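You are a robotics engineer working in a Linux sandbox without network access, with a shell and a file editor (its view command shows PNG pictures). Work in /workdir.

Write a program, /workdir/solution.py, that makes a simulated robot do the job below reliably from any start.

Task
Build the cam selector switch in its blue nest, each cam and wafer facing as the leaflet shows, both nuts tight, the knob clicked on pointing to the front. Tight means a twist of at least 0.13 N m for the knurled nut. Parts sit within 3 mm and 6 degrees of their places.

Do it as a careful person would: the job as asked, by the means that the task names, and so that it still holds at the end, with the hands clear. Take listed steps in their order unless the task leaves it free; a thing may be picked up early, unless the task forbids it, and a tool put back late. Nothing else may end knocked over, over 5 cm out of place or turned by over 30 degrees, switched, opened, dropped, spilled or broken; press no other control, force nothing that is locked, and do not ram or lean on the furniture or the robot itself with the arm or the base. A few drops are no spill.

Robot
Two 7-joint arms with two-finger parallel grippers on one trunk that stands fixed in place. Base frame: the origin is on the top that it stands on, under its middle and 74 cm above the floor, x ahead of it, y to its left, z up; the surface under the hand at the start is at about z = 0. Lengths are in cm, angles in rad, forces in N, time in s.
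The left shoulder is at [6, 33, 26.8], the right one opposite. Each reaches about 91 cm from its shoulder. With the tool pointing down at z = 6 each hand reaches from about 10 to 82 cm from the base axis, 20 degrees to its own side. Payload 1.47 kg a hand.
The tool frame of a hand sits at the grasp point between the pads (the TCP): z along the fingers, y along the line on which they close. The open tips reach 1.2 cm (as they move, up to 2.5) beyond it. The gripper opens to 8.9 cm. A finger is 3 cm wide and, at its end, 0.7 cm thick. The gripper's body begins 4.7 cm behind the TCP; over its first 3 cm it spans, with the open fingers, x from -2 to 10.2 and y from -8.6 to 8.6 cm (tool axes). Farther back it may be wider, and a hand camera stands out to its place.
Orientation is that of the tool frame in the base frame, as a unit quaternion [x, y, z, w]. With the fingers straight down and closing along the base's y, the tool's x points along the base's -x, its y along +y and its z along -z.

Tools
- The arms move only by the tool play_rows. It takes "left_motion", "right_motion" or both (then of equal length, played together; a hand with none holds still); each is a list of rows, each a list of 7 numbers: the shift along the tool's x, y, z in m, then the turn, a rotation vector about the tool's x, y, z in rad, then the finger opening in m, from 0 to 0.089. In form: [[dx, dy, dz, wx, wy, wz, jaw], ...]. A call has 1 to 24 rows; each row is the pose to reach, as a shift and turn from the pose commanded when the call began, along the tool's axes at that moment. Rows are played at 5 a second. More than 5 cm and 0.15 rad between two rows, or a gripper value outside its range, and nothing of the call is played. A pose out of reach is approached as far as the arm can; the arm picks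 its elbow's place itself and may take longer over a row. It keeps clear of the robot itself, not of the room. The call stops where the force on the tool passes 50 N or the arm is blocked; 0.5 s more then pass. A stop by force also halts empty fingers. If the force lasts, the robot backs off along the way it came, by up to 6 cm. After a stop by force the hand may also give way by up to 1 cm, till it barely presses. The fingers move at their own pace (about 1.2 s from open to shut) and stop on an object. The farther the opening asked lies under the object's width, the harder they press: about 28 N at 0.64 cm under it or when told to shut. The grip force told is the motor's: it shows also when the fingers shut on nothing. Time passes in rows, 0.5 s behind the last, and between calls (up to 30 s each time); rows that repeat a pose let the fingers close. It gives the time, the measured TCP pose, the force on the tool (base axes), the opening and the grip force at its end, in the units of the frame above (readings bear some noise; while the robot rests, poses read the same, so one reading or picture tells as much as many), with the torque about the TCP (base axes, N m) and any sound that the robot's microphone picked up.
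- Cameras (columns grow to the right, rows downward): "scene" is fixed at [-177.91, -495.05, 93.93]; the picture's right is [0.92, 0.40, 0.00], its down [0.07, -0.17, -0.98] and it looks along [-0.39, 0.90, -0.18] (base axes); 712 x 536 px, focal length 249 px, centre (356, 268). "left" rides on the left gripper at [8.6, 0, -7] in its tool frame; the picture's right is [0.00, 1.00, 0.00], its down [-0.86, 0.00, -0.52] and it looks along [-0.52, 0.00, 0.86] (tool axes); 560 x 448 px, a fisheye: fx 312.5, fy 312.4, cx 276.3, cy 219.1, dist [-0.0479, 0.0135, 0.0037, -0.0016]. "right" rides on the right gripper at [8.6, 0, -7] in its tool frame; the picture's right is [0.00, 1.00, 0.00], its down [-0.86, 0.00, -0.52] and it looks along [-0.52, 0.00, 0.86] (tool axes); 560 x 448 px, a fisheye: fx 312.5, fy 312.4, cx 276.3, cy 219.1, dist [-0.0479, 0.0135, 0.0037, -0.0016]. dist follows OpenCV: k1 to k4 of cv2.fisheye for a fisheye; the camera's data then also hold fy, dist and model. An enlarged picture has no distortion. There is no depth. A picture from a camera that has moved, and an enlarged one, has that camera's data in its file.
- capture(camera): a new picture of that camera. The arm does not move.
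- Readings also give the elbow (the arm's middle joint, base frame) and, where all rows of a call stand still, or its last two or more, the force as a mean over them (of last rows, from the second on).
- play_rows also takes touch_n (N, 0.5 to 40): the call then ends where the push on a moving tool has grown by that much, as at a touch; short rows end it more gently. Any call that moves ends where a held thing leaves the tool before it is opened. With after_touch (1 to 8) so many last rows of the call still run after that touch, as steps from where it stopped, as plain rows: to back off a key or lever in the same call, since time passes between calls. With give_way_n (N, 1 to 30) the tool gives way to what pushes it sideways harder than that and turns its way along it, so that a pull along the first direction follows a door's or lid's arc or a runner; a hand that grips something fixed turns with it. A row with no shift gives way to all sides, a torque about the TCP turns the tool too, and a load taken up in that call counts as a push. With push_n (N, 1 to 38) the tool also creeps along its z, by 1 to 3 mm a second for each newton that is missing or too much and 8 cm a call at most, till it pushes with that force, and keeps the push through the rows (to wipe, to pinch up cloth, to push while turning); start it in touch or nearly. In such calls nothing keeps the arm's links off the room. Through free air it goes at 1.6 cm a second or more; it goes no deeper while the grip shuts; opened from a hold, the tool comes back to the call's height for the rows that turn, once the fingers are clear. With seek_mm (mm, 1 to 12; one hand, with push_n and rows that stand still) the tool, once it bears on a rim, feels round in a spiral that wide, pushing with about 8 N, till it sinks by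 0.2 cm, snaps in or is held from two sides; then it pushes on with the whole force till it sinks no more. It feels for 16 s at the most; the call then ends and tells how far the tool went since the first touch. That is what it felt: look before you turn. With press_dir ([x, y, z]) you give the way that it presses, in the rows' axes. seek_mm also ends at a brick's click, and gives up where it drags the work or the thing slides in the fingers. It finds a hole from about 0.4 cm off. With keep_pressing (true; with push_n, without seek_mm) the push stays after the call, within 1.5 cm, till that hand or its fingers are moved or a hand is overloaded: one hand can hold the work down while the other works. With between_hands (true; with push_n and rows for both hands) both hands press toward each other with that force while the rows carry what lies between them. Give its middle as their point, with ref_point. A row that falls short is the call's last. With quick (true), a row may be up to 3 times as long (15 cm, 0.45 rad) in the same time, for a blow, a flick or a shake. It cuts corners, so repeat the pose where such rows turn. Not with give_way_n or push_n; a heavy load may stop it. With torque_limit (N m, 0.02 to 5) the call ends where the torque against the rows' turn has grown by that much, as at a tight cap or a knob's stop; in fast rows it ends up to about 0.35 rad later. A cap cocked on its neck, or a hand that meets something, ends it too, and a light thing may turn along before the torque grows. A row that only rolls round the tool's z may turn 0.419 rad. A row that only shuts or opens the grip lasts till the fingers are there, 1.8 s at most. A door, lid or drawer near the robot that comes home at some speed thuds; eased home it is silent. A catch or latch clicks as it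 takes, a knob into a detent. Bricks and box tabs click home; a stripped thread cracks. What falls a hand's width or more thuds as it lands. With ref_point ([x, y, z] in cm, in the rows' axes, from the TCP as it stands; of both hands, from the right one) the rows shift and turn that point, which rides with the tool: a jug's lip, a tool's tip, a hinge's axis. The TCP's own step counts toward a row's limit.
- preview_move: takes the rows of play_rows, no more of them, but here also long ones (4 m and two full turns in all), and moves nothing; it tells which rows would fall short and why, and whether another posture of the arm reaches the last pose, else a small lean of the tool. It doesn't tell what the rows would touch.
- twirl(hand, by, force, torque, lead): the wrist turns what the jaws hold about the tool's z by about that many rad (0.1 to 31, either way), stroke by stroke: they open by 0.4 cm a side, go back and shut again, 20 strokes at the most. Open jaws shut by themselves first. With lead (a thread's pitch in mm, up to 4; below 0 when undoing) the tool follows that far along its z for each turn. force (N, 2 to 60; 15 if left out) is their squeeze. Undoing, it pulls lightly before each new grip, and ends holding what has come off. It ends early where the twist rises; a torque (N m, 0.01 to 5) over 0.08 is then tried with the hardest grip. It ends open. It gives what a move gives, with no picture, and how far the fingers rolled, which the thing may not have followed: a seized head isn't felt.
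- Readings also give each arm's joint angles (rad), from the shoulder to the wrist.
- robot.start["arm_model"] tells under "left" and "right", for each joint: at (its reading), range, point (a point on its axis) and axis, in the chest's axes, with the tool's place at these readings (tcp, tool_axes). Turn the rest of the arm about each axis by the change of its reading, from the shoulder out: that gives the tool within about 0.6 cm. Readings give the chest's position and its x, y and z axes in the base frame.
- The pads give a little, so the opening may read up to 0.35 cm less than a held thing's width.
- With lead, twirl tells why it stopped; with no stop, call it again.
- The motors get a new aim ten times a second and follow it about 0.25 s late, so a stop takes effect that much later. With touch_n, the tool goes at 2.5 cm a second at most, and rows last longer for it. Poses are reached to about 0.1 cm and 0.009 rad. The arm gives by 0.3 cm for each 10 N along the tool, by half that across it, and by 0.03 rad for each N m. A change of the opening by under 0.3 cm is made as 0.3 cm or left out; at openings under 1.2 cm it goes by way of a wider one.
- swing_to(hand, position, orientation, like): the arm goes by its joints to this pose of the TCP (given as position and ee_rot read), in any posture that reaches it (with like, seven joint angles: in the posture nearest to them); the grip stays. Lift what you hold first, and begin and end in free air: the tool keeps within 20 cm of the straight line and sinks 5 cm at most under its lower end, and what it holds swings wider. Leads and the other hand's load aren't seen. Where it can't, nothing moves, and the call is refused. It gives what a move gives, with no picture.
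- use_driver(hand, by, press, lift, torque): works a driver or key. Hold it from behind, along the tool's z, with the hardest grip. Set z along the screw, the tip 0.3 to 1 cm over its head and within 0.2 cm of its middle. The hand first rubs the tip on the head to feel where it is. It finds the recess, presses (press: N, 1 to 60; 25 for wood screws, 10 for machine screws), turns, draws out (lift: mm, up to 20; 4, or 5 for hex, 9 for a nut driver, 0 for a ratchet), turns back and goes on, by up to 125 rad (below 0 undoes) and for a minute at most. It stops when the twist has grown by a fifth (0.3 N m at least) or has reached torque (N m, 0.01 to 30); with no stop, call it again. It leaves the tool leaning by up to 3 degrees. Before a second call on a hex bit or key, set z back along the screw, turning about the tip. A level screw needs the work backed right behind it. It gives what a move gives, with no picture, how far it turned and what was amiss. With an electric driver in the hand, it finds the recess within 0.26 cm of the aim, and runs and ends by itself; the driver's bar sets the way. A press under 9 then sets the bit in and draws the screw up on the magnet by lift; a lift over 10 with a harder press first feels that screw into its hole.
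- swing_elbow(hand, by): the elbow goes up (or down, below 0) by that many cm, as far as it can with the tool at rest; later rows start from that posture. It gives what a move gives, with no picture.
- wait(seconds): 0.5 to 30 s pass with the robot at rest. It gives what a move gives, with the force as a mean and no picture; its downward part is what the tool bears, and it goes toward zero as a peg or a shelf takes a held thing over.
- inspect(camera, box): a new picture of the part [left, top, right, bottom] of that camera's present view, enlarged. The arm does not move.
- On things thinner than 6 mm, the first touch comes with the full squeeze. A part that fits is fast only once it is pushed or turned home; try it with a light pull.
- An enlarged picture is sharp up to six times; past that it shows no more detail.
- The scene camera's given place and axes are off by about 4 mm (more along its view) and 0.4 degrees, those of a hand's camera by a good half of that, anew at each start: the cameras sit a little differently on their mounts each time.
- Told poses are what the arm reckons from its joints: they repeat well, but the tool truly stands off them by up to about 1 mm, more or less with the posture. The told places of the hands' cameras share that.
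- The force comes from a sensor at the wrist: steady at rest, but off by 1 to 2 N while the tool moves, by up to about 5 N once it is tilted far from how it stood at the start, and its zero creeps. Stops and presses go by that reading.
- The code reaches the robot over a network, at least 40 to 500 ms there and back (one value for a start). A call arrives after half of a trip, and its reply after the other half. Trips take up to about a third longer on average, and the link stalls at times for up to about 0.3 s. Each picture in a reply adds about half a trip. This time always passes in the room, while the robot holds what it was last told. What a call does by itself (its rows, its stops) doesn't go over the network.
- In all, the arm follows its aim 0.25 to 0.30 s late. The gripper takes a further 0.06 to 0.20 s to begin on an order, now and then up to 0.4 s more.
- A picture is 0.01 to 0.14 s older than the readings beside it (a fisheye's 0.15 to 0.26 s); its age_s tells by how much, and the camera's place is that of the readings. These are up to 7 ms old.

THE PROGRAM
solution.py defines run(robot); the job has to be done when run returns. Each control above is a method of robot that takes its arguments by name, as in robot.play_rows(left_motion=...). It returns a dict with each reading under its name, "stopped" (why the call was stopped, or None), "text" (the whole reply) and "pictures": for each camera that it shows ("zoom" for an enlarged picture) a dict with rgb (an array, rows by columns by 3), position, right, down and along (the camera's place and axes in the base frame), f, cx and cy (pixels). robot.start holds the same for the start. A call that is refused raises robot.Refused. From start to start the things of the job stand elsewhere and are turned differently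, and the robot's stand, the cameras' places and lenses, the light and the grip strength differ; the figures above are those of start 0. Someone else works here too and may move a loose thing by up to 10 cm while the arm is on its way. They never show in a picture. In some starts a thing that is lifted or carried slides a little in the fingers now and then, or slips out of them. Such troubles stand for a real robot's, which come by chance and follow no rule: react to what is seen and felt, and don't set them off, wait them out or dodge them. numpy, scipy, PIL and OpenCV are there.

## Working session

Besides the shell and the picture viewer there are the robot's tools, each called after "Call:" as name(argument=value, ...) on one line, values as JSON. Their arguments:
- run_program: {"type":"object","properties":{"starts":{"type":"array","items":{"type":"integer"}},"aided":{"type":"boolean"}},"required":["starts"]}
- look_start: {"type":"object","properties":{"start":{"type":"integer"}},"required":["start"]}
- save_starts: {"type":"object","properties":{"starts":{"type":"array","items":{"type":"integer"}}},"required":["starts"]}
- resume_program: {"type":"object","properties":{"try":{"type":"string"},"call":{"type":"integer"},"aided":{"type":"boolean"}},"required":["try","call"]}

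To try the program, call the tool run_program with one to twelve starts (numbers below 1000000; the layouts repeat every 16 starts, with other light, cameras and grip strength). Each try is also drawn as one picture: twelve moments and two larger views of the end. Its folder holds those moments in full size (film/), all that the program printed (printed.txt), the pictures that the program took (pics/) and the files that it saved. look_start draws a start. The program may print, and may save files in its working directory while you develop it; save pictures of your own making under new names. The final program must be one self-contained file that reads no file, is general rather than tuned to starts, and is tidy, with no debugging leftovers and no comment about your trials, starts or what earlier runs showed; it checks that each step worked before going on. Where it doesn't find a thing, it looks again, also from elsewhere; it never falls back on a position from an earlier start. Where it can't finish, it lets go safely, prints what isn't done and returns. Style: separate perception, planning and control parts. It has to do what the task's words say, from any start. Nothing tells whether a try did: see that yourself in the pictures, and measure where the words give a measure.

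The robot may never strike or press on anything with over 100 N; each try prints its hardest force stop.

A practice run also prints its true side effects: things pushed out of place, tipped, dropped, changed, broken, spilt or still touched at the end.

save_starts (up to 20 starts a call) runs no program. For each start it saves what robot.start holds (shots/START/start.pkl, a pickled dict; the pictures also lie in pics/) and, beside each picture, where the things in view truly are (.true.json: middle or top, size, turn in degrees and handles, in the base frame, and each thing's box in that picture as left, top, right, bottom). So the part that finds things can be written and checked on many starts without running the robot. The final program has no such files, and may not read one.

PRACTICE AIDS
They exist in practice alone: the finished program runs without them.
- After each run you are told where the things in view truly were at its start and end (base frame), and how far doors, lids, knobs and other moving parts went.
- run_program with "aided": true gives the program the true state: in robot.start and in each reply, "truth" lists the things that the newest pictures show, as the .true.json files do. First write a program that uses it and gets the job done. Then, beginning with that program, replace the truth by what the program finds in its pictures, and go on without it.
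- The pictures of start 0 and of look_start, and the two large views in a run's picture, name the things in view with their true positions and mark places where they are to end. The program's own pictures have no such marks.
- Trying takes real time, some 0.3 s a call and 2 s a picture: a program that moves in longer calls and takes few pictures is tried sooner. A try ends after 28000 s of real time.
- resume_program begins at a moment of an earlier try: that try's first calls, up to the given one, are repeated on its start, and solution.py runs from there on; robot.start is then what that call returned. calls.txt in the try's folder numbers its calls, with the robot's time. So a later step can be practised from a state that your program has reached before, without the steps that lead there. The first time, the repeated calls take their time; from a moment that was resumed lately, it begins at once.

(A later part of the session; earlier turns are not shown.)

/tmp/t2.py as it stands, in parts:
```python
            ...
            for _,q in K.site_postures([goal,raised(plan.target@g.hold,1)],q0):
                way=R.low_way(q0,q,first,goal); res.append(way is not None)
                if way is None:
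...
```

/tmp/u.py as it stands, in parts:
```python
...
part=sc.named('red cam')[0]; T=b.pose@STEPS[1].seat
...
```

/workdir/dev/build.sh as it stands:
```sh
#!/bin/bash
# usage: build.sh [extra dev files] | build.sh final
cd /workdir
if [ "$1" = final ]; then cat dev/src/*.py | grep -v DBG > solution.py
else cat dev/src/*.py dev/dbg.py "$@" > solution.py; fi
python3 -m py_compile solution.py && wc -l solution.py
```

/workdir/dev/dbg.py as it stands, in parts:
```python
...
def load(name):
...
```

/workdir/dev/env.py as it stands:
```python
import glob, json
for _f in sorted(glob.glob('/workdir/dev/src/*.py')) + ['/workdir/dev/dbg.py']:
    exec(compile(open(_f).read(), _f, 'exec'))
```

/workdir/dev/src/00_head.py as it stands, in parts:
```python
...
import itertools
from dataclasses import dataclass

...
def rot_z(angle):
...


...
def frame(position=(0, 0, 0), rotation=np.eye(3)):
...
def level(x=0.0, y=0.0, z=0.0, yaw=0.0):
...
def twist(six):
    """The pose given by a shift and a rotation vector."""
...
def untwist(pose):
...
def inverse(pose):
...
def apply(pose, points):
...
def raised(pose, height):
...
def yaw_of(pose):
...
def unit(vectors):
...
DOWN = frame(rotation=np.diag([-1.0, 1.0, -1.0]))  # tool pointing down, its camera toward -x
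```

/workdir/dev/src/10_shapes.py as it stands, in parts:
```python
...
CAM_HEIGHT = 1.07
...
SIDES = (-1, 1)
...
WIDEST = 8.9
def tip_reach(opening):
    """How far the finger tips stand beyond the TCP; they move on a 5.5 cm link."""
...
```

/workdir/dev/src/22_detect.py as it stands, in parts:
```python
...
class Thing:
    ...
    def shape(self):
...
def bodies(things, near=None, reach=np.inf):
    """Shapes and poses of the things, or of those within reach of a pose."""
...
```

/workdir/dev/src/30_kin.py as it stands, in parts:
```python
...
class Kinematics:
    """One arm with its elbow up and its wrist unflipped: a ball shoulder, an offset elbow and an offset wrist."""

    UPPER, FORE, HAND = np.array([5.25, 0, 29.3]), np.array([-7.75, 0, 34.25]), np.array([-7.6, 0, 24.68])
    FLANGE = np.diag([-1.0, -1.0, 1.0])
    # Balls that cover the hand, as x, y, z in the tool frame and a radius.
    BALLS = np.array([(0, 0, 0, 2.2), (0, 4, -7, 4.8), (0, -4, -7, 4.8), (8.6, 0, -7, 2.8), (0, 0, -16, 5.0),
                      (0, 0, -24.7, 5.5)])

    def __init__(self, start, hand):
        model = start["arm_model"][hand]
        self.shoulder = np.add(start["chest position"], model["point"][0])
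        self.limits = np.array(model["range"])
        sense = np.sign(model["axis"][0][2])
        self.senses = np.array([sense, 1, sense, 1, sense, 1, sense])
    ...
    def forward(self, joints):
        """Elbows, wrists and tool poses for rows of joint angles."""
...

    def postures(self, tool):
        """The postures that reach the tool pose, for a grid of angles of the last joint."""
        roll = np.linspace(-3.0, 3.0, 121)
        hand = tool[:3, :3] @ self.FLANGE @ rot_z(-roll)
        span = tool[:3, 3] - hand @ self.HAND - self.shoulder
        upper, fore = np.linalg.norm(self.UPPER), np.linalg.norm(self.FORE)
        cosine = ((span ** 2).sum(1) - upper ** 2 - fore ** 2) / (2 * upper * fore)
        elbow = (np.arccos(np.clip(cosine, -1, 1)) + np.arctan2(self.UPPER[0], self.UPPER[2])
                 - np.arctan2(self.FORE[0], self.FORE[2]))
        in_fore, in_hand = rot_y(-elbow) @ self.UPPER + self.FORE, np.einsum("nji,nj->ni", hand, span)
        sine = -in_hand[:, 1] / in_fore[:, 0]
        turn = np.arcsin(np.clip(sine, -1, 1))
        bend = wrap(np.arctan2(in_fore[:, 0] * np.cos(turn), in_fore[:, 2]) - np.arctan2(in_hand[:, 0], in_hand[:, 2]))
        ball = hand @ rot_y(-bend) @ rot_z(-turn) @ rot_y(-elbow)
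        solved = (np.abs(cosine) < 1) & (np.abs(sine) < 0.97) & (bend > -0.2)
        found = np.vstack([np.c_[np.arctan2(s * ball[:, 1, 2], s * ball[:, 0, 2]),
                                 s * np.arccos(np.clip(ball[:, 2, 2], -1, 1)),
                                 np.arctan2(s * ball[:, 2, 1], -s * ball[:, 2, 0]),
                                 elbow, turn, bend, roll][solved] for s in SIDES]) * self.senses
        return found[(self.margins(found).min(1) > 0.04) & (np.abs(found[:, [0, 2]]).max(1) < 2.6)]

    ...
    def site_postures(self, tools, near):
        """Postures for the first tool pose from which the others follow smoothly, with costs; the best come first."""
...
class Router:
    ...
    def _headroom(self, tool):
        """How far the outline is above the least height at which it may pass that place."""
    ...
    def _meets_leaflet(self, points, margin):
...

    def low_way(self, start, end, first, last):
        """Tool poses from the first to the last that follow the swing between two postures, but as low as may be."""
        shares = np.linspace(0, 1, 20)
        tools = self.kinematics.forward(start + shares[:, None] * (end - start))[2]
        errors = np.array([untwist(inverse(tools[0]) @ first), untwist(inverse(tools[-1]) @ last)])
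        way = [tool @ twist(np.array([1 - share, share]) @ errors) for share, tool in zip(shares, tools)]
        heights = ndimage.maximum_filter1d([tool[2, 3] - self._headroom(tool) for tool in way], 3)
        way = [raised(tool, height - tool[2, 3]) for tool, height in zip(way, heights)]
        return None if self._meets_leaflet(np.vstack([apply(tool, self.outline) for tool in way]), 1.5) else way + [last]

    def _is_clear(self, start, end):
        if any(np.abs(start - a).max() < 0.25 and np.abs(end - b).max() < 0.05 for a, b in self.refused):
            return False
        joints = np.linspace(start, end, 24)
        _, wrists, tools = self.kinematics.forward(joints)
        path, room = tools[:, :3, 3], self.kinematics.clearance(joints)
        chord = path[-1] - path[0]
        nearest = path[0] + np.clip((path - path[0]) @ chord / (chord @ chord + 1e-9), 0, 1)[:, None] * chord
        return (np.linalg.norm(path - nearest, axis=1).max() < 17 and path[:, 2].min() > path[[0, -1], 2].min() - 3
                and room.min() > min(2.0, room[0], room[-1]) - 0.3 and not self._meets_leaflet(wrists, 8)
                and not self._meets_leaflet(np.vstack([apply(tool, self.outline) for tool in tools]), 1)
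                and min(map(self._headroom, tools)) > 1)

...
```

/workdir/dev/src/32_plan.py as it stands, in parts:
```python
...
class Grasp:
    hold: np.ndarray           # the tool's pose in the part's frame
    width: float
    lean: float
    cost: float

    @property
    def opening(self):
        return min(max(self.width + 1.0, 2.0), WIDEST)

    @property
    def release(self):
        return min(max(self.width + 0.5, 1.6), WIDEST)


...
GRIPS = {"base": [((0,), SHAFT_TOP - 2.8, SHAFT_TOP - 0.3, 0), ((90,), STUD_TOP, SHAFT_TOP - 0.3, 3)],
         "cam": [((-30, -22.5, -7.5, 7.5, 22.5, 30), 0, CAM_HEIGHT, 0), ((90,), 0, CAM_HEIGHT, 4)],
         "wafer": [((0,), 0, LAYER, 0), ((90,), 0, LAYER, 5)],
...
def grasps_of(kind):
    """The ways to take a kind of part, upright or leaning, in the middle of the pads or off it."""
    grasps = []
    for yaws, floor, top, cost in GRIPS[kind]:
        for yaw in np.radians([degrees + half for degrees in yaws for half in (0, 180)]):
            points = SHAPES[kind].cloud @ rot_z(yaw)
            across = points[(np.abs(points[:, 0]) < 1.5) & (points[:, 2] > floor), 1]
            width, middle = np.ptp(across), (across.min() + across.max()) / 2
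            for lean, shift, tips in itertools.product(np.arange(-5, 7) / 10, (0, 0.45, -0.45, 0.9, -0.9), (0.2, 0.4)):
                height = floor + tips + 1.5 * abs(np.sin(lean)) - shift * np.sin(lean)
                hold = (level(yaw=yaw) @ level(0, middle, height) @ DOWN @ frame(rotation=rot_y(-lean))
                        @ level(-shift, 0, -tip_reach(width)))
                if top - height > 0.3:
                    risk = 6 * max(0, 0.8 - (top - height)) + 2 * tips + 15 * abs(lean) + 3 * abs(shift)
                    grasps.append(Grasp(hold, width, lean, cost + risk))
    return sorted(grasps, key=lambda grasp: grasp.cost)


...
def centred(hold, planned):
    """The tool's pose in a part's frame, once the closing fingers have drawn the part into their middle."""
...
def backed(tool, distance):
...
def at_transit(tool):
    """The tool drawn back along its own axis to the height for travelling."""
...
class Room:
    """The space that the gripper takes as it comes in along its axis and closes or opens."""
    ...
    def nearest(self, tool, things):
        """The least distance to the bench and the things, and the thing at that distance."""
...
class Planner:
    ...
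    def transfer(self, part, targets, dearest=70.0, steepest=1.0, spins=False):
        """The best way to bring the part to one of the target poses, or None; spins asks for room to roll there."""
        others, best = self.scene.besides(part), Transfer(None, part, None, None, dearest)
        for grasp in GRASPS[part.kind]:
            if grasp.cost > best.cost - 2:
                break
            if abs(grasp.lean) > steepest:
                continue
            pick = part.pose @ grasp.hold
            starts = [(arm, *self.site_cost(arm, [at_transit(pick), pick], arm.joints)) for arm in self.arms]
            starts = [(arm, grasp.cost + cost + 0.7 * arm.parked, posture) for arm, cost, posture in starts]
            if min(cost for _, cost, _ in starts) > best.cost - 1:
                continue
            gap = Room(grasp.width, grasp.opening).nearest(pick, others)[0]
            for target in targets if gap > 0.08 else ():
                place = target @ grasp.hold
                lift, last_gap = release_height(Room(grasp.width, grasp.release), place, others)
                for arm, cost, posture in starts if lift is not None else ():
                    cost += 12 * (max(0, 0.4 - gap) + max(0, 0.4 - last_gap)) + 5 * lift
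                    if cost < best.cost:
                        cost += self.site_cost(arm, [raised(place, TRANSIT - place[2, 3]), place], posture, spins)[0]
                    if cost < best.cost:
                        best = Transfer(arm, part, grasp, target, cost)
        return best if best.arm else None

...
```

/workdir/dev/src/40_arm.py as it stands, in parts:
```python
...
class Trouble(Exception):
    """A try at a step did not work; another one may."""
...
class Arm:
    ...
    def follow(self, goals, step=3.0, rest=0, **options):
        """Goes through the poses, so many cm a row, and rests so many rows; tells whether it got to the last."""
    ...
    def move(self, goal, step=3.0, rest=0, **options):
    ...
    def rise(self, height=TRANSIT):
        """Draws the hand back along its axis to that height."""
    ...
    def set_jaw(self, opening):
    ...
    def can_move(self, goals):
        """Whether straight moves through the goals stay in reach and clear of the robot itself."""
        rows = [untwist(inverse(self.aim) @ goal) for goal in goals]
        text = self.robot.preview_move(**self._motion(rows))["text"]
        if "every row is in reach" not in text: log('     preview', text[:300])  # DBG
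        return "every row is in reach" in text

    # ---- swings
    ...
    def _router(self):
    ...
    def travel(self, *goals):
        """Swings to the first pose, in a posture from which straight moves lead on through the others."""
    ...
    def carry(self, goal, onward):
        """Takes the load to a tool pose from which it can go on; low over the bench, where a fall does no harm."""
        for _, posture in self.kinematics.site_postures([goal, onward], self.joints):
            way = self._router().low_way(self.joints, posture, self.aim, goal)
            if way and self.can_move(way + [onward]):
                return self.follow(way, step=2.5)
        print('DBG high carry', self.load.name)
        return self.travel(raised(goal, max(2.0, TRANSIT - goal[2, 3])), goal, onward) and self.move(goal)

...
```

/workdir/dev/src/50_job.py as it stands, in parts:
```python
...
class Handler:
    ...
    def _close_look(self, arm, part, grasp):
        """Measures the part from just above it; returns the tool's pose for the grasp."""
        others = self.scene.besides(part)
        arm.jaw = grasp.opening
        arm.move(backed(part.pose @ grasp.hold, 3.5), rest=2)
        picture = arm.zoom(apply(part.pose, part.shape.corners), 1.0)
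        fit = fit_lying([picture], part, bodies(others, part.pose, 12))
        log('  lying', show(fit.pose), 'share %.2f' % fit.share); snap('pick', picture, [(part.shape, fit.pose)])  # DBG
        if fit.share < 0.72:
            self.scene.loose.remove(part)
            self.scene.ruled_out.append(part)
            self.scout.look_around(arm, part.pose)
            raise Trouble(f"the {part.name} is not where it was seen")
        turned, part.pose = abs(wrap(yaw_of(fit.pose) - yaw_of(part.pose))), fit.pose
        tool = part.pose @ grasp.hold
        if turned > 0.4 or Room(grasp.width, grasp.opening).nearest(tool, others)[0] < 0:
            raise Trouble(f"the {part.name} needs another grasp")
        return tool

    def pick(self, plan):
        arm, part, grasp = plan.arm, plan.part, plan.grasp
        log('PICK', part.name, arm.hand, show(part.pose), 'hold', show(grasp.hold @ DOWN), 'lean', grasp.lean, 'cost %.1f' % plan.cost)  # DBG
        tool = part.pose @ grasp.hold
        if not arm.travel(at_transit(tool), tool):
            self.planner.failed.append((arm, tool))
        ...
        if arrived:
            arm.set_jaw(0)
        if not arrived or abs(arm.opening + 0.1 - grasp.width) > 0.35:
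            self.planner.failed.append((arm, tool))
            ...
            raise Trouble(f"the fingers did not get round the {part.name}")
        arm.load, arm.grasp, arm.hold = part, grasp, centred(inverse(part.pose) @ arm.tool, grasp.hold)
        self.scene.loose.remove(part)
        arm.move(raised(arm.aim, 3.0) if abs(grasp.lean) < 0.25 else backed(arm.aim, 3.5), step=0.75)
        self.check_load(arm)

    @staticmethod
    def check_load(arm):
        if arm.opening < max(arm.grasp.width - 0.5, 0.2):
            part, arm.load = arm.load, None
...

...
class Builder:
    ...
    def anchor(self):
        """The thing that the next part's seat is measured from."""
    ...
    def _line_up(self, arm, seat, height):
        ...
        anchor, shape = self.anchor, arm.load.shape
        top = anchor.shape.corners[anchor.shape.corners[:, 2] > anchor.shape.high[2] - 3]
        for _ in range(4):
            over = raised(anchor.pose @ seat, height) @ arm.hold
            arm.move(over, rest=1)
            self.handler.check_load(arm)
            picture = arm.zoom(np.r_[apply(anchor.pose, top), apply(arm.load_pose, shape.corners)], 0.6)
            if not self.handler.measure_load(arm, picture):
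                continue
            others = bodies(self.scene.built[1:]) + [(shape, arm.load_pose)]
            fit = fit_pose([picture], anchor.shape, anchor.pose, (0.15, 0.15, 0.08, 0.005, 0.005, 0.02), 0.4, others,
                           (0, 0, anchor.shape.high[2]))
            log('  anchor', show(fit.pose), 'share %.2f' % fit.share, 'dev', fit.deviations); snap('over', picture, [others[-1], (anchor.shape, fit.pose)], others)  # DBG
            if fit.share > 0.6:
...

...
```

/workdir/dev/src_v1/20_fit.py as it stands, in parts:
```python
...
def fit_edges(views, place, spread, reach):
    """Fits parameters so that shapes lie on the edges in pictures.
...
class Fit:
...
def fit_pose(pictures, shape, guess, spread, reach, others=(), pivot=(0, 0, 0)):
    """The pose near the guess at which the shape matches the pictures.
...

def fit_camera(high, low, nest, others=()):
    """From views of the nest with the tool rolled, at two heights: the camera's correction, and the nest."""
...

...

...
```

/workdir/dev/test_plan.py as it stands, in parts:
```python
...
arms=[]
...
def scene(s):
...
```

```bash
cd /workdir; python3 - <<'EOF'
import pickle, itertools, re
d=pickle.load(open('/workdir/runs/024_start0/probes.pkl','rb'))
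def lim(e):
    if e['first'] is None: return ' <7 '
    why='o' if 'other arm' in e['text'] else 'j' if 'joint' in e['text'] else ' '
    return '%4.1f%s'%(e['rs'][e['first']-1]+0.12,why)
for key,g in itertools.groupby(d,lambda e:(e['hand'],e['centre'][1],e['bearing'],round(e['jaw'],1))):
    g=list(g); print('%-5s %3d %4.1f jaw %.1f'%key,' | '.join(''.join(lim(g[5*i+j]) for j in (4,2,0,1,3)) for i in range(3)))
EOF
```

```text
right -33 -1.2 jaw 8.9  9.1  9.1  9.1  9.4  9.6  |  8.1  8.1  8.1  8.6  9.6  |  8.4  7.4  8.1  8.9  9.9 
right -33 -1.2 jaw 6.0  9.1  9.1  9.1  9.4  9.6  |  8.4  8.1  8.4  8.9  9.6  |  8.4  8.1  8.6  9.1  9.6 
right -33 -1.2 jaw 3.4  9.1  9.1  9.1  9.4  9.4  |  8.6  8.4  8.6  8.9  9.4  |  8.6  8.4  8.6  9.1  9.4 
right -33 -0.6 jaw 8.8  9.9  9.4  9.4  9.6 10.1  |  9.1  8.9  8.4  9.1 10.4  |  9.1  7.9  8.6  9.4 10.4 
right -33 -0.6 jaw 6.0  9.9  9.4  9.4  9.6 10.1  |  9.6  8.9  9.1  9.6 10.4  |  9.6  8.9  9.1  9.6 10.4 
right -33 -0.6 jaw 3.4  9.9  9.4  9.4  9.6  9.9  |  9.6  9.1  9.4  9.6 10.1  |  9.6  9.4  9.4  9.9 10.1 
right -33  0.0 jaw 8.9  9.9  9.6  9.4  9.4  9.9  | 10.1  8.9  8.4  8.9 10.1  | 10.1  9.1  8.1  9.1 10.1 
right -33  0.0 jaw 6.0 10.1  9.6  9.4  9.4 10.1  | 10.1  9.6  8.9  9.6 10.1  | 10.4  9.6  9.1  9.6 10.4 
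right -33  0.0 jaw 3.4 10.1  9.6  9.4  9.6 10.1  | 10.1  9.9  9.4  9.9 10.1  | 10.4  9.9  9.6  9.9 10.4 
right -33  0.6 jaw 8.9 10.1  9.1  9.1  8.9  9.1  | 10.4  9.1  8.4  8.1  9.1  | 10.4  9.4  8.6  7.9  9.1 
right -33  0.6 jaw 6.0 10.1  9.6  9.1  8.9  9.4  | 10.4  9.6  9.1  8.6  9.6  | 10.4  9.6  9.1  8.9  9.6 
right -33  0.6 jaw 3.4 10.1  9.6  9.4  9.1  9.6  | 10.1  9.6  9.4  9.1  9.6  | 10.1  9.9  9.4  9.4  9.6 
right -33  1.2 jaw 8.9  9.6  8.6  8.4  8.6  8.9  |  9.6  8.9  7.9  7.6  8.6  |  9.9  8.9  8.1  7.9  8.9 
right -33  1.2 jaw 6.0  9.6  8.9  8.4  8.6  8.9  |  9.6  8.9  8.4  7.9  8.4  |  9.6  9.1  8.6  8.1  8.4 
right -33  1.2 jaw 3.4  9.4  8.9  8.6  8.6  8.9  |  9.4  8.9  8.9  8.4  8.6  |  9.4  9.1  8.6  8.4  8.6 
left  -33  0.6 jaw 8.9 10.1  9.1  9.1  8.9  9.1  | 10.4  9.1  8.4  8.1  9.1  | 10.4  9.4  8.6  7.9  9.1 
left  -33  0.6 jaw 6.0 10.1  9.6  9.1  8.9  9.4  | 10.4  9.6  9.1  8.6  9.6  | 10.4  9.6  9.1  8.9  9.6 
left  -33  0.6 jaw 3.4 10.1  9.6  9.4  9.1  9.6  | 10.1  9.6  9.4  9.1  9.6  | 10.1  9.9  9.4  9.4  9.6 
left  -33  1.2 jaw 8.9  9.6  8.6  8.4  8.4  8.6  |  9.6  8.9  7.9  7.6  8.6  |  9.9  8.9  8.1  7.9  8.9 
left  -33  1.2 jaw 6.0  9.6  8.9  8.4  8.4  8.6  |  9.6  8.9  8.4  7.9  8.4  |  9.6  9.1  8.6  8.1  8.4 
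left  -33  1.2 jaw 3.4  9.4  8.9  8.6  8.4  8.6  |  9.4  8.9  8.6  8.4  8.6  |  9.4  9.1  8.6  8.4  8.6 
left   33  0.0 jaw 8.9  9.9  9.4  9.4  9.6  9.9  | 10.1  8.9  8.4  8.9 10.1  | 10.1  9.1  8.1  9.1 10.1 
left   33  0.0 jaw 6.0 10.1  9.4  9.4  9.6 10.1  | 10.1  9.6  8.9  9.6 10.1  | 10.4  9.6  9.1  9.6 10.4 
left   33  0.0 jaw 3.4 10.1  9.6  9.4  9.6 10.1  | 10.1  9.9  9.4  9.9 10.1  | 10.4  9.9  9.6  9.9 10.4 
left   33 -0.9 jaw 8.9  8.9  8.6  8.6  9.1 10.1  |  8.4  7.6  8.4  9.1 10.1  |  8.4  7.6  8.4  9.1 10.1 
left   33 -0.9 jaw 6.0  8.9  8.6  8.9  9.4  9.9  |  8.9  8.4  8.9  9.4  9.9  |  9.1  8.4  8.9  9.4 10.1 
left   33 -0.9 jaw 3.4  9.1  8.6  8.9  9.4  9.6  |  9.1  8.9  9.1  9.4  9.6  |  9.1  8.9  9.1  9.4  9.9 
```

```bash
cd /workdir; cat > dev/exp5b.py <<'EOF'


def run(robot):
    import re
    st = robot.start
    st['arm_model'] = _pk.load(open('/workdir/shots/3/start.pkl', 'rb'))['arm_model'] if 'arm_model' not in st else st['arm_model']
    tool = frame(st['right_position'], Rotation.from_quat(st['right_ee_rot']).as_matrix())
    outw = level(6, -33, 0, -0.26)
    def probe(R, zz, first=18):
        rs = np.r_[first, np.linspace(12.5, 7.0, 23)]
        goals = [frame(apply(outw, (r, 0, zz)), R[:3, :3]) for r in rs]
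        rows = [untwist(inverse(tool) @ g) for g in goals]
        text = robot.preview_move(right_motion=[[*map(float, np.r_[r[:3] / 100, r[3:]]), 0.039] for r in rows])["text"]
        m = re.search(r"row (\d+): ([^;]*);", text)
        return (rs[int(m.group(1)) - 1], m.group(2)) if m else None
    for first in (13, 18, 30):
        for zz in (2, 3, 4, 5, 6, 8, 12):
            print(first, zz, probe(tool, zz, first))
EOF
dev/build.sh dev/exp5b.py
```

```text
1867 solution.py
```

Call:
resume_program(try="021_start35", call=191)

```text
start 35: the program ran to its end; ended at 316 s after 21 calls; force stops 0; side effects: none; picture: runs/025_start35/film.png
truly, at the start (base frame, cm): oven thermostat middle [18.5, -6.3, 5.1], turned 55.0 degrees; red switch cam middle [14.4, -28.1, 0.5], turned -38.0 degrees; contact wafer middle [19.1, 6.0, 0.5], turned 117.0 degrees; yellow switch cam middle [40.5, -43.1, 0.5], turned -36.0 degrees; contact wafer middle [30.8, 10.0, 0.5], turned -102.0 degrees; blue switch cam middle [14.8, -35.6, 0.5], turned 83.0 degrees; contact wafer middle [13.7, 18.3, 0.5], turned 51.0 degrees; green switch cam middle [22.3, -39.0, 0.5], turned 104.0 degrees; contact wafer middle [53.4, 22.7, 0.5], turned -120.0 degrees; selector front plate middle [36.4, -2.7, 1.3], turned 83.0 degrees; knurled nut middle [21.7, -24.2, 0.6], turned -91.0 degrees; knurled nut middle [29.6, -32.0, 0.6], turned -127.0 degrees; selector knob middle [41.4, -49.9, 1.0], turned 76.0 degrees; selector switch leaflet middle [59.2, -23.2, 13.3], turned -84.0 degrees
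truly, at the end (base frame, cm): blue switch cam middle [14.8, -35.6, 0.5], turned 83.0 degrees; contact wafer middle [13.7, 18.3, 0.5], turned 51.0 degrees; green switch cam middle [22.3, -39.0, 0.5], turned 104.0 degrees; knurled nut middle [21.7, -24.2, 0.6], turned -91.0 degrees; selector switch leaflet middle [59.2, -23.2, 13.3], turned -84.0 degrees
13 2 (np.float64(9.0), "the arm would meet the robot's body")
13 3 (np.float64(9.75), "the arm would meet the robot's body")
13 4 (np.float64(10.25), "the arm would meet the robot's body")
13 5 (np.float64(10.75), "the arm would meet the robot's body")
13 6 (np.float64(10.75), "the arm would meet the robot's body")
13 8 (np.float64(10.75), "the arm would meet the robot's body")
13 12 (np.float64(9.5), "the arm would meet the robot's body")
18 2 (np.float64(9.0), "the arm would meet the robot's body")
18 3 (np.float64(9.75), "the arm would meet the robot's body")
18 4 (np.float64(10.25), "the arm would meet the robot's body")
18 5 (np.float64(10.75), "the arm would meet the robot's body")
18 6 (np.float64(10.75), "the arm would meet the robot's body")
18 8 (np.float64(10.75), "the arm would meet the robot's body")
18 12 (np.float64(9.5), "the arm would meet the robot's body")
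30 2 (np.float64(9.0), "the arm would meet the robot's body")
30 3 (np.float64(9.75), "the arm would meet the robot's body")
30 4 (np.float64(10.25), "the arm would meet the robot's body")
30 5 (np.float64(10.75), "the arm would meet the robot's body")
30 6 (np.float64(10.75), "the arm would meet the robot's body")
30 8 (np.float64(10.75), "the arm would meet the robot's body")
30 12 (np.float64(9.5), "the arm would meet the robot's body")
```

```bash
cd /workdir; cat > /tmp/f.py <<'EOF'
exec(open('/workdir/dev/env.py').read())
from scipy.optimize import least_squares
d=_pk.load(open('/workdir/runs/024_start0/probes.pkl','rb'))
D=[]
for e in d:
    if e['first'] and e['first']>2 and e['lean']>0.4:
        k=e['first']-1; g=e['goals'][k].copy(); g[:3,3]=(g[:3,3]+e['goals'][k-1][:3,3])/2; g[:2,3]-=e['centre']; D.append((g,e['jaw']))
R=Rotation.from_quat([0.953,-0.06,-0.295,-0.017]).as_matrix()
for z,r in [(2,9),(3,9.75),(4,10.25),(5,10.75),(6,10.75),(8,10.75),(12,9.5)]:
    for _ in range(10): D.append((frame(apply(level(0,0,0,-0.26),(r+0.12,0,z)),R),3.93))
G=np.array([g for g,_ in D]); O=np.array([o for _,o in D])
def res(p):
    cx,cy,cz,Rr,fx,fy,fz,x0=p
    out=[]
    for i in SIDES:
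        for j in SIDES:
            P=np.c_[np.full(len(O),x0+i*fx), j*(O/2+fy), tip_reach(O)-fz]
            W=np.einsum('nij,nj->ni',G[:,:3,:3],P)+G[:,:3,3]
            out.append(np.linalg.norm(W-(cx,cy,cz),axis=1)-Rr)
    return np.min(out,0)
for fx in (0.01,1):
    r=least_squares(res,[0.5,0,4.5,8,fx,0.3,1,0],loss='soft_l1',f_scale=0.1); print(r.x, np.std(r.fun), np.percentile(r.fun,[1,10,50,90,99]), r.fun[-70::10])
EOF
python3 /tmp/f.py
```

```text
[  1.626   0.003   6.875   8.456 -13.007   0.1     1.54   12.514] 0.12845181741821898 [-0.167 -0.128  0.003  0.133  0.592] [-0.014  0.017  0.003  0.137 -0.077 -0.15   0.013]
[1.626 0.003 6.875 8.456 0.529 0.1   1.54  0.035] 0.12845181770098704 [-0.167 -0.128  0.003  0.133  0.592] [-0.014  0.017  0.003  0.137 -0.077 -0.15   0.013]
```

```bash
cd /workdir; cat >> /tmp/f.py <<'EOF'
E=[e for e in d if e['first'] and e['first']>2 and e['lean']>0.4]
for e,x in zip(E,r.fun):
    if x>0.2: print(e['hand'],e['bearing'],e['lean'],e['skew'],e['jaw'],'%.2f'%x)
D=[]
for e in d:
    if e['first'] and e['first']>2 and e['lean']<0.4 and abs(e['skew'])<0.2 and e['jaw']>8:
        k=e['first']-1; g=e['goals'][k].copy(); g[:3,3]=(g[:3,3]+e['goals'][k-1][:3,3])/2; g[:2,3]-=e['centre']
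        print(e['hand'],e['bearing'],e['skew'],[round(np.linalg.norm(apply(g,(0,0,-12))[:2]-(1.6,0)),1)], end='; ')
EOF
python3 /tmp/f.py | tail -n +3 | cut -c1-1500
```

```text
right -1.2 0.45 -0.15 8.87 0.62
right -1.2 0.45 -0.35 8.87 0.23
right -1.2 0.6 -0.35 8.87 0.44
right -0.6 0.45 -0.15 8.84 0.62
right 1.2 0.45 0.35 8.87 0.56
right 1.2 0.6 0.15 8.87 0.45
right 1.2 0.6 0.35 8.87 0.78
left 1.2 0.45 0.35 8.87 0.56
left 1.2 0.6 0.15 8.87 0.45
left 1.2 0.6 0.35 8.87 0.78
right -1.2 0 [np.float64(12.7)]; right -1.2 0.15 [np.float64(12.9)]; right -1.2 -0.15 [np.float64(12.8)]; right -0.6 0 [np.float64(12.2)]; right -0.6 0.15 [np.float64(12.4)]; right -0.6 -0.15 [np.float64(12.2)]; right 0 0 [np.float64(11.9)]; right 0 0.15 [np.float64(11.9)]; right 0 -0.15 [np.float64(12.1)]; right 0.6 0 [np.float64(12.0)]; right 0.6 0.15 [np.float64(11.7)]; right 0.6 -0.15 [np.float64(11.9)]; right 1.2 0 [np.float64(12.0)]; right 1.2 0.15 [np.float64(12.3)]; right 1.2 -0.15 [np.float64(12.1)]; left 0.6 0 [np.float64(12.0)]; left 0.6 0.15 [np.float64(11.7)]; left 0.6 -0.15 [np.float64(11.9)]; left 1.2 0 [np.float64(12.0)]; left 1.2 0.15 [np.float64(12.0)]; left 1.2 -0.15 [np.float64(12.1)]; left 0 0 [np.float64(11.9)]; left 0 0.15 [np.float64(12.1)]; left 0 -0.15 [np.float64(11.9)]; left -0.9 0 [np.float64(11.8)]; left -0.9 0.15 [np.float64(12.2)]; left -0.9 -0.15 [np.float64(11.8)]; 
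```

```bash
cd /workdir; cat >> /tmp/f.py <<'EOF'
print()
D=[]
for e in d:
    if e['first'] and e['first']>2 and e['lean']>0.4:
        k=e['first']-1; g=e['goals'][k].copy(); g[:3,3]=(g[:3,3]+e['goals'][k-1][:3,3])/2; g[:2,3]-=e['centre']; D.append((g,e['jaw']))
def res2(p):
    return np.minimum(res([1.626,0,6.875,8.456,0.53,0.1,1.54,0]),res([*p,0.53,0.1,1.54,0]))
for p0 in ([-1,0,6.9,8.3],[0,0,3,7.5]):
    r=least_squares(res2,p0,loss='soft_l1',f_scale=0.1); print(r.x, np.std(r.fun), np.percentile(r.fun,[1,10,50,90,99]))
for cx in (-1.6,-1,0):
    r=least_squares(lambda p:res2([cx,0,6.875,p[0]]),[8.4],loss='soft_l1',f_scale=0.1); print(cx,r.x, np.std(r.fun), np.percentile(r.fun,[1,10,50,90,99]))
EOF
python3 /tmp/f.py | tail -n 5 | cut -c1-300
```

```text
[-0.962  0.141  9.445  9.721] 0.09580825992098355 [-0.203 -0.164 -0.033  0.092  0.128]
[ 0.945  0.162 11.021  7.458] 0.12863870980112577 [-0.203 -0.163 -0.033  0.1    0.559]
-1.6 [8.42] 0.10148151421841231 [-0.203 -0.164 -0.033  0.092  0.295]
-1 [8.386] 0.10464605800580022 [-0.203 -0.166 -0.033  0.092  0.339]
0 [8.281] 0.1144446686024649 [-0.203 -0.163 -0.033  0.1    0.494]
```

```bash
cd /workdir; python3 - <<'EOF'
import re
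def sub(path, old, new):
    s=open(path).read(); assert s.count(old)==1, (path, s.count(old), old); open(path,'w').write(s.replace(old,new))
D='dev/src/'
sub(D+'00_head.py','from dataclasses import dataclass','from dataclasses import dataclass, replace')
# joint fit
sub(D+'20_fit.py','''def fit_camera(high''','''def fit_group(picture, group, others, spread, reach, pivot):
    """Like fit_pose, for shapes and poses that move as one; the pose is that of the first."""
    def change(six):
        return frame(pivot) @ twist(six) @ frame(-pivot)

    views = [(picture, shape, others + group[:i] + group[i + 1:]) for i, (shape, _) in enumerate(group)]
    values, deviations, share = fit_edges(views, lambda six, i: (picture.pose, change(six) @ group[i][1]), spread, reach)
    return Fit(change(values) @ group[0][1], share, deviations)


def fit_camera(high''')
sub(D+'50_job.py','''        top = anchor.shape.corners[anchor.shape.corners[:, 2] > anchor.shape.high[2] - 3]
''','''        top = anchor.shape.corners[anchor.shape.corners[:, 2] > anchor.shape.high[2] - 3]
        rigid = [anchor] + [thing for thing in self.scene.built if thing.kind == "nut"]
''')
sub(D+'50_job.py','''            others = bodies(self.scene.built[1:]) + [(shape, arm.load_pose)]
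            fit = fit_pose([picture], anchor.shape, anchor.pose, (0.15, 0.15, 0.08, 0.005, 0.005, 0.02), 0.4, others,
                           (0, 0, anchor.shape.high[2]))
''','''            others = bodies(thing for thing in self.scene.built if thing not in rigid) + [(shape, arm.load_pose)]
            fit = fit_group(picture, bodies(rigid), others, (0.15, 0.15, 0.08, 0.005, 0.005, 0.025), 0.4,
                            apply(anchor.pose, (0, 0, anchor.shape.high[2])))
''')
sub(D+'50_job.py','''[others[-1], (anchor.shape, fit.pose)], others)''','''[others[-1]] + [(t.shape, fit.pose @ inverse(anchor.pose) @ t.pose) for t in rigid], others)''')
sub(D+'50_job.py','np.r_[apply(anchor.pose, top), apply(arm.load_pose, shape.corners)], 0.6)','np.r_[apply(anchor.pose, top), apply(arm.load_pose, shape.corners)], 0.9)')
# kinematics
sub(D+'30_kin.py','(0, 0, 0, 2.2), (0, 4','(0, 0, 0, 1.0), (0, 4')
sub(D+'30_kin.py','''    def postures(self, tool):''','''    def foot_room(self, tool, opening):
        """How far the hand, coming in along its axis, stays out of the zones that the robot keeps round its pillars."""
        x, y, _ = self.shoulder
        feet = np.array([(x + 1.6 * i, y * j, 6.9) for i in SIDES for j in SIDES])
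        tips = [(0.53 * i, (opening / 2 + 0.1) * j, tip_reach(opening) - 1.54 - back)
                for i in SIDES for j in SIDES for back in range(7)]
        return min(np.linalg.norm(apply(tool, tips)[:, None] - feet, axis=2).min() - 8.46,
                   np.linalg.norm((apply(tool, (0, 0, -12)) - feet)[:, :2], axis=1).min() - 12.1)

    def postures(self, tool):''')
s=open(D+'30_kin.py').read()
a=s.index('    def low_way('); b=s.index('    def _is_clear')
s=s[:a]+'''    def low_ways(self, start, end, first, last):
        """Ways from the first tool pose to the last, as low as may be; the shortest and lowest come first.

        The load stays level on them, and turns the way round that it would in a swing between the two postures.
        """
        swing = [first, *self.kinematics.forward(np.linspace(start, end, 24))[2], last]
        yaws = np.unwrap([yaw_of(tool @ DOWN) for tool in swing])
        turn, chord = yaws[-1] - yaws[0], last[:3, 3] - first[:3, 3]
        tilt = untwist(inverse(first) @ level(yaw=-turn) @ last) * (0, 0, 0, 1, 1, 1)
        aside = unit(np.cross(chord, (0, 0, 1)))
        rated = []
        for bulge, pace in itertools.product((0, 4, -4, 8, -8, 13, -13), (1, 0.5, 2)):
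            way = [frame(first[:3, 3] + share * chord + bulge * np.sin(np.pi * share) * aside,
                         rot_z(turn * share ** pace) @ (first @ twist(share * tilt))[:3, :3])
                   for share in np.linspace(0, 1, 20)]
            heights = ndimage.maximum_filter1d([tool[2, 3] - self._headroom(tool) for tool in way], 3)
            way = [raised(tool, height - tool[2, 3]) for tool, height in zip(way, heights)] + [last]
            legs = np.linalg.norm(np.diff([tool[:3, 3] for tool in way], axis=0), axis=1)
            rated.append((legs @ (1 + heights / 10) + (pace != 1), way))
        for _, way in sorted(rated, key=lambda pair: pair[0]):
            if (not self._meets_leaflet(np.vstack([apply(tool, self.outline) for tool in way]), 0.9)
                    and all(len(self.kinematics.postures(tool)) for tool in way[::2])):
                yield way

'''+s[b:]
open(D+'30_kin.py','w').write(s)
sub(D+'40_arm.py','''        for _, posture in self.kinematics.site_postures([goal, onward], self.joints):
            way = self._router().low_way(self.joints, posture, self.aim, goal)
            if way and self.can_move(way + [onward]):
                return self.follow(way, step=2.5)
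''','''        for _, posture in self.kinematics.site_postures([goal, onward], self.joints)[:2]:
            for way in self._router().low_ways(self.joints, posture, self.aim, goal):
                if self.can_move(way + [onward]):
                    return self.follow(way, step=2.5)
''')
sub(D+'40_arm.py','''        rows = [untwist(inverse(self.aim) @ goal) for goal in goals]
        text =''','''        rows = [untwist(inverse(self.aim) @ goal) for goal in goals]
        for before, row in zip(rows, rows[1:]):
            if np.linalg.norm(row[3:] - before[3:]) > np.pi:
                row[3:] -= 2 * np.pi * unit(row[3:])
        text =''')
# grasps
sub(D+'32_plan.py','''    width: float
    lean: float
    cost: float

    @property
    def opening(self):
        return min(max(self.width + 1.0, 2.0), WIDEST)
''','''    width: float
    opening: float             # that of the fingers as they come in
    lean: float
    cost: float
''')
sub(D+'32_plan.py','grasps.append(Grasp(hold, width, lean, cost + risk))','grasps.append(Grasp(hold, width, np.clip(width + 1.0, 2.0, WIDEST), lean, cost + risk))')
sub(D+'32_plan.py','''0, CAM_HEIGHT, 0), ((90,), 0, CAM_HEIGHT, 4)],''','''0, CAM_HEIGHT, 0), ((90,), 0, CAM_HEIGHT, 4),
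                 ((45, 60, 75, 105, 120, 135), 0, CAM_HEIGHT, 14)],''')
sub(D+'32_plan.py','''            if abs(grasp.lean) > steepest:
                continue
            pick = part.pose @ grasp.hold
''','''            pick = part.pose @ grasp.hold
            if abs(grasp.lean) > steepest:
                continue
            if self.arms[0].kinematics.foot_room(pick, grasp.opening) < 0.4:
                room = self.arms[0].kinematics.foot_room(pick, WIDEST)
                if room < 0:
                    continue
                grasp = replace(grasp, opening=WIDEST, cost=grasp.cost + 2 + 30 * max(0, 0.4 - room))
''')
# pick
sub(D+'50_job.py','''        tool = part.pose @ grasp.hold
        if not arm.travel(at_transit(tool), tool):''','''        tool = part.pose @ grasp.hold
        arm.rise()
        arm.set_jaw(grasp.opening)
        if not arm.travel(at_transit(tool), tool):''')
sub(D+'50_job.py','''        arm.jaw = grasp.opening
        arm.move(backed(part.pose @ grasp.hold, 3.5), rest=2)''','''        arm.move(backed(part.pose @ grasp.hold, 3.5), rest=1)''')
sub(D+'50_job.py','''        if turned > 0.4 or Room(grasp.width, grasp.opening).nearest(tool, others)[0] < 0:''','''        if turned > 0.4 or Room(grasp.width, grasp.opening).nearest(tool, others)[0] < 0 or not arm.can_move([tool]):
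            self.planner.failed.append((arm, tool))''')
sub(D+'50_job.py','''        if not arrived or abs(arm.opening + 0.1 - grasp.width) > 0.35:''','''        if not arrived or not 0.7 * grasp.width - 0.1 < arm.opening < grasp.width + 0.25:''')
sub(D+'50_job.py','''        arm.load, arm.grasp, arm.hold = part, grasp, centred(inverse(part.pose) @ arm.tool, grasp.hold)
        self.scene.loose.remove(part)
        arm.move(raised(arm.aim, 3.0) if abs(grasp.lean) < 0.25 else backed(arm.aim, 3.5), step=0.75)
        self.check_load(arm)
''','''        arm.load, arm.grasp, arm.hold = part, grasp, centred(inverse(part.pose) @ arm.tool, grasp.hold)
        self.scene.loose.remove(part)
        back = -unit(arm.aim[:3, 2] * (1, 1, 0))
        lifts = [frame(out * back + (0, 0, up)) @ arm.aim for out, up in ((0, 3.0), (2, 3.0), (4, 2.5), (5, 1.5))]
        arm.move(next((lift for lift in lifts if arm.can_move([lift])), backed(arm.aim, 3.5)), step=0.75)
        self.check_load(arm)
''')
sub(D+'50_job.py','if arm.opening < max(arm.grasp.width - 0.5, 0.2):','if arm.opening < 0.4 * arm.grasp.width:')
EOF
sed -i 's/R.low_way(q0,q,first,goal)/next(R.low_ways(q0,q,first,goal),None)/; /tools=K.forward(np.linspace/d; /if way is None:/d' /tmp/t2.py; cp /tmp/t2.py dev/test_carry.py
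(python3 dev/test_carry.py 9 8 1 3 > /tmp/o1 2>&1 &) ; python3 dev/test_plan.py 3 4 6 2>&1 | cut -c1-200; sleep 5; cat /tmp/o1; nproc
```

```text
start 3
  red cam    RELOCATE left cost 17.3 lean 0.5 gcost 15.9 yaw -90 lift 0.0 gap 0.45  0.4s [ 14.2 -27.9]
  blue cam   RELOCATE right cost 27.1 lean 0.6 gcost 19.7 yaw 90 lift 0.0 gap 0.45  0.6s [ 14.9 -35.9]
  wafer       right cost 12.8 lean 0.2 gcost 11.2 yaw 90 lift 0.0 gap 0.40  0.5s [13.3 18.6]
  green cam  RELOCATE right cost 11.3 lean 0.4 gcost 9.8 yaw 22 lift 0.0 gap 0.45  3.4s [ 22.4 -39.3]
  nut        RELOCATE left cost 5.5 lean 0.1 gcost 3.2 yaw 180 lift 0.0 gap 0.60  0.7s [ 21.7 -24.2]
start 4
  red cam    RELOCATE right cost 37.5 lean 0.6 gcost 29.7 yaw 45 lift 0.0 gap 0.45  0.8s [ 15.2 -34.6]
  blue cam    right cost 11.4 lean -0.2 gcost 5.6 yaw 150 lift 0.0 gap 0.20  6.5s [ 20.5 -49. ]
  green cam  RELOCATE left cost 12.5 lean 0.2 gcost 8.8 yaw 90 lift 0.0 gap 0.45  2.0s [ 20.  -32.5]
  plate      RELOCATE right cost 13.6 lean 0.4 gcost 12.0 yaw 75 lift 0.0 gap 0.72  13.7s [ 27.4 -26.1]
start 6
  red cam    RELOCATE left cost 28.8 lean 0.5 gcost 22.5 yaw -30 lift 0.0 gap 0.45  0.5s [  8.5 -25.2]
  blue cam   RELOCATE right cost 14.0 lean 0.5 gcost 11.9 yaw -158 lift 0.0 gap 0.45  2.8s [ 19.5 -38. ]
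  green cam  RELOCATE left cost 12.1 lean -0.1 gcost 9.6 yaw 90 lift 0.0 gap 0.45  10.6s [ 20.5 -19.3]
  knob       RELOCATE right cost 7.2 lean 0.4 gcost 6.4 yaw -90 lift 0.0 gap 0.85  2.2s [ 16.3 -47.7]
2
```

```bash
cd /workdir; python3 - <<'EOF'
def sub(path, old, new):
    s=open(path).read(); assert s.count(old)==1, (path, s.count(old), old); open(path,'w').write(s.replace(old,new))
D='dev/src/'
sub(D+'50_job.py','''        if turned > 0.4 or Room(grasp.width, grasp.opening).nearest(tool, others)[0] < 0 or not arm.can_move([tool]):
            self.planner.failed.append((arm, tool))
            raise Trouble(f"the {part.name} needs another grasp")
''','''        if turned > 0.4 or Room(grasp.width, grasp.opening).nearest(tool, others)[0] < 0:
            raise Trouble(f"the {part.name} needs another grasp")
        if not arm.can_move([tool]):
            self.planner.failed.append((arm, tool))
            raise Trouble(f"the {arm.hand} arm does not get down to the {part.name}")
''')
EOF
sleep 45; cat /tmp/o1; dev/build.sh
```

```text
start 9 [38.875 -9.000 0.000 | yaw -85.94 tilt 0.00 0.00]
start 8 [42.625 -10.750 0.000 | yaw -104.28 tilt 0.00 0.00]
start 1 [50.000 -20.125 0.000 | yaw -93.74 tilt 0.00 0.00]
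start 3 [49.750 -24.125 0.000 | yaw -84.11 tilt 0.00 0.00]
1895 solution.py
```

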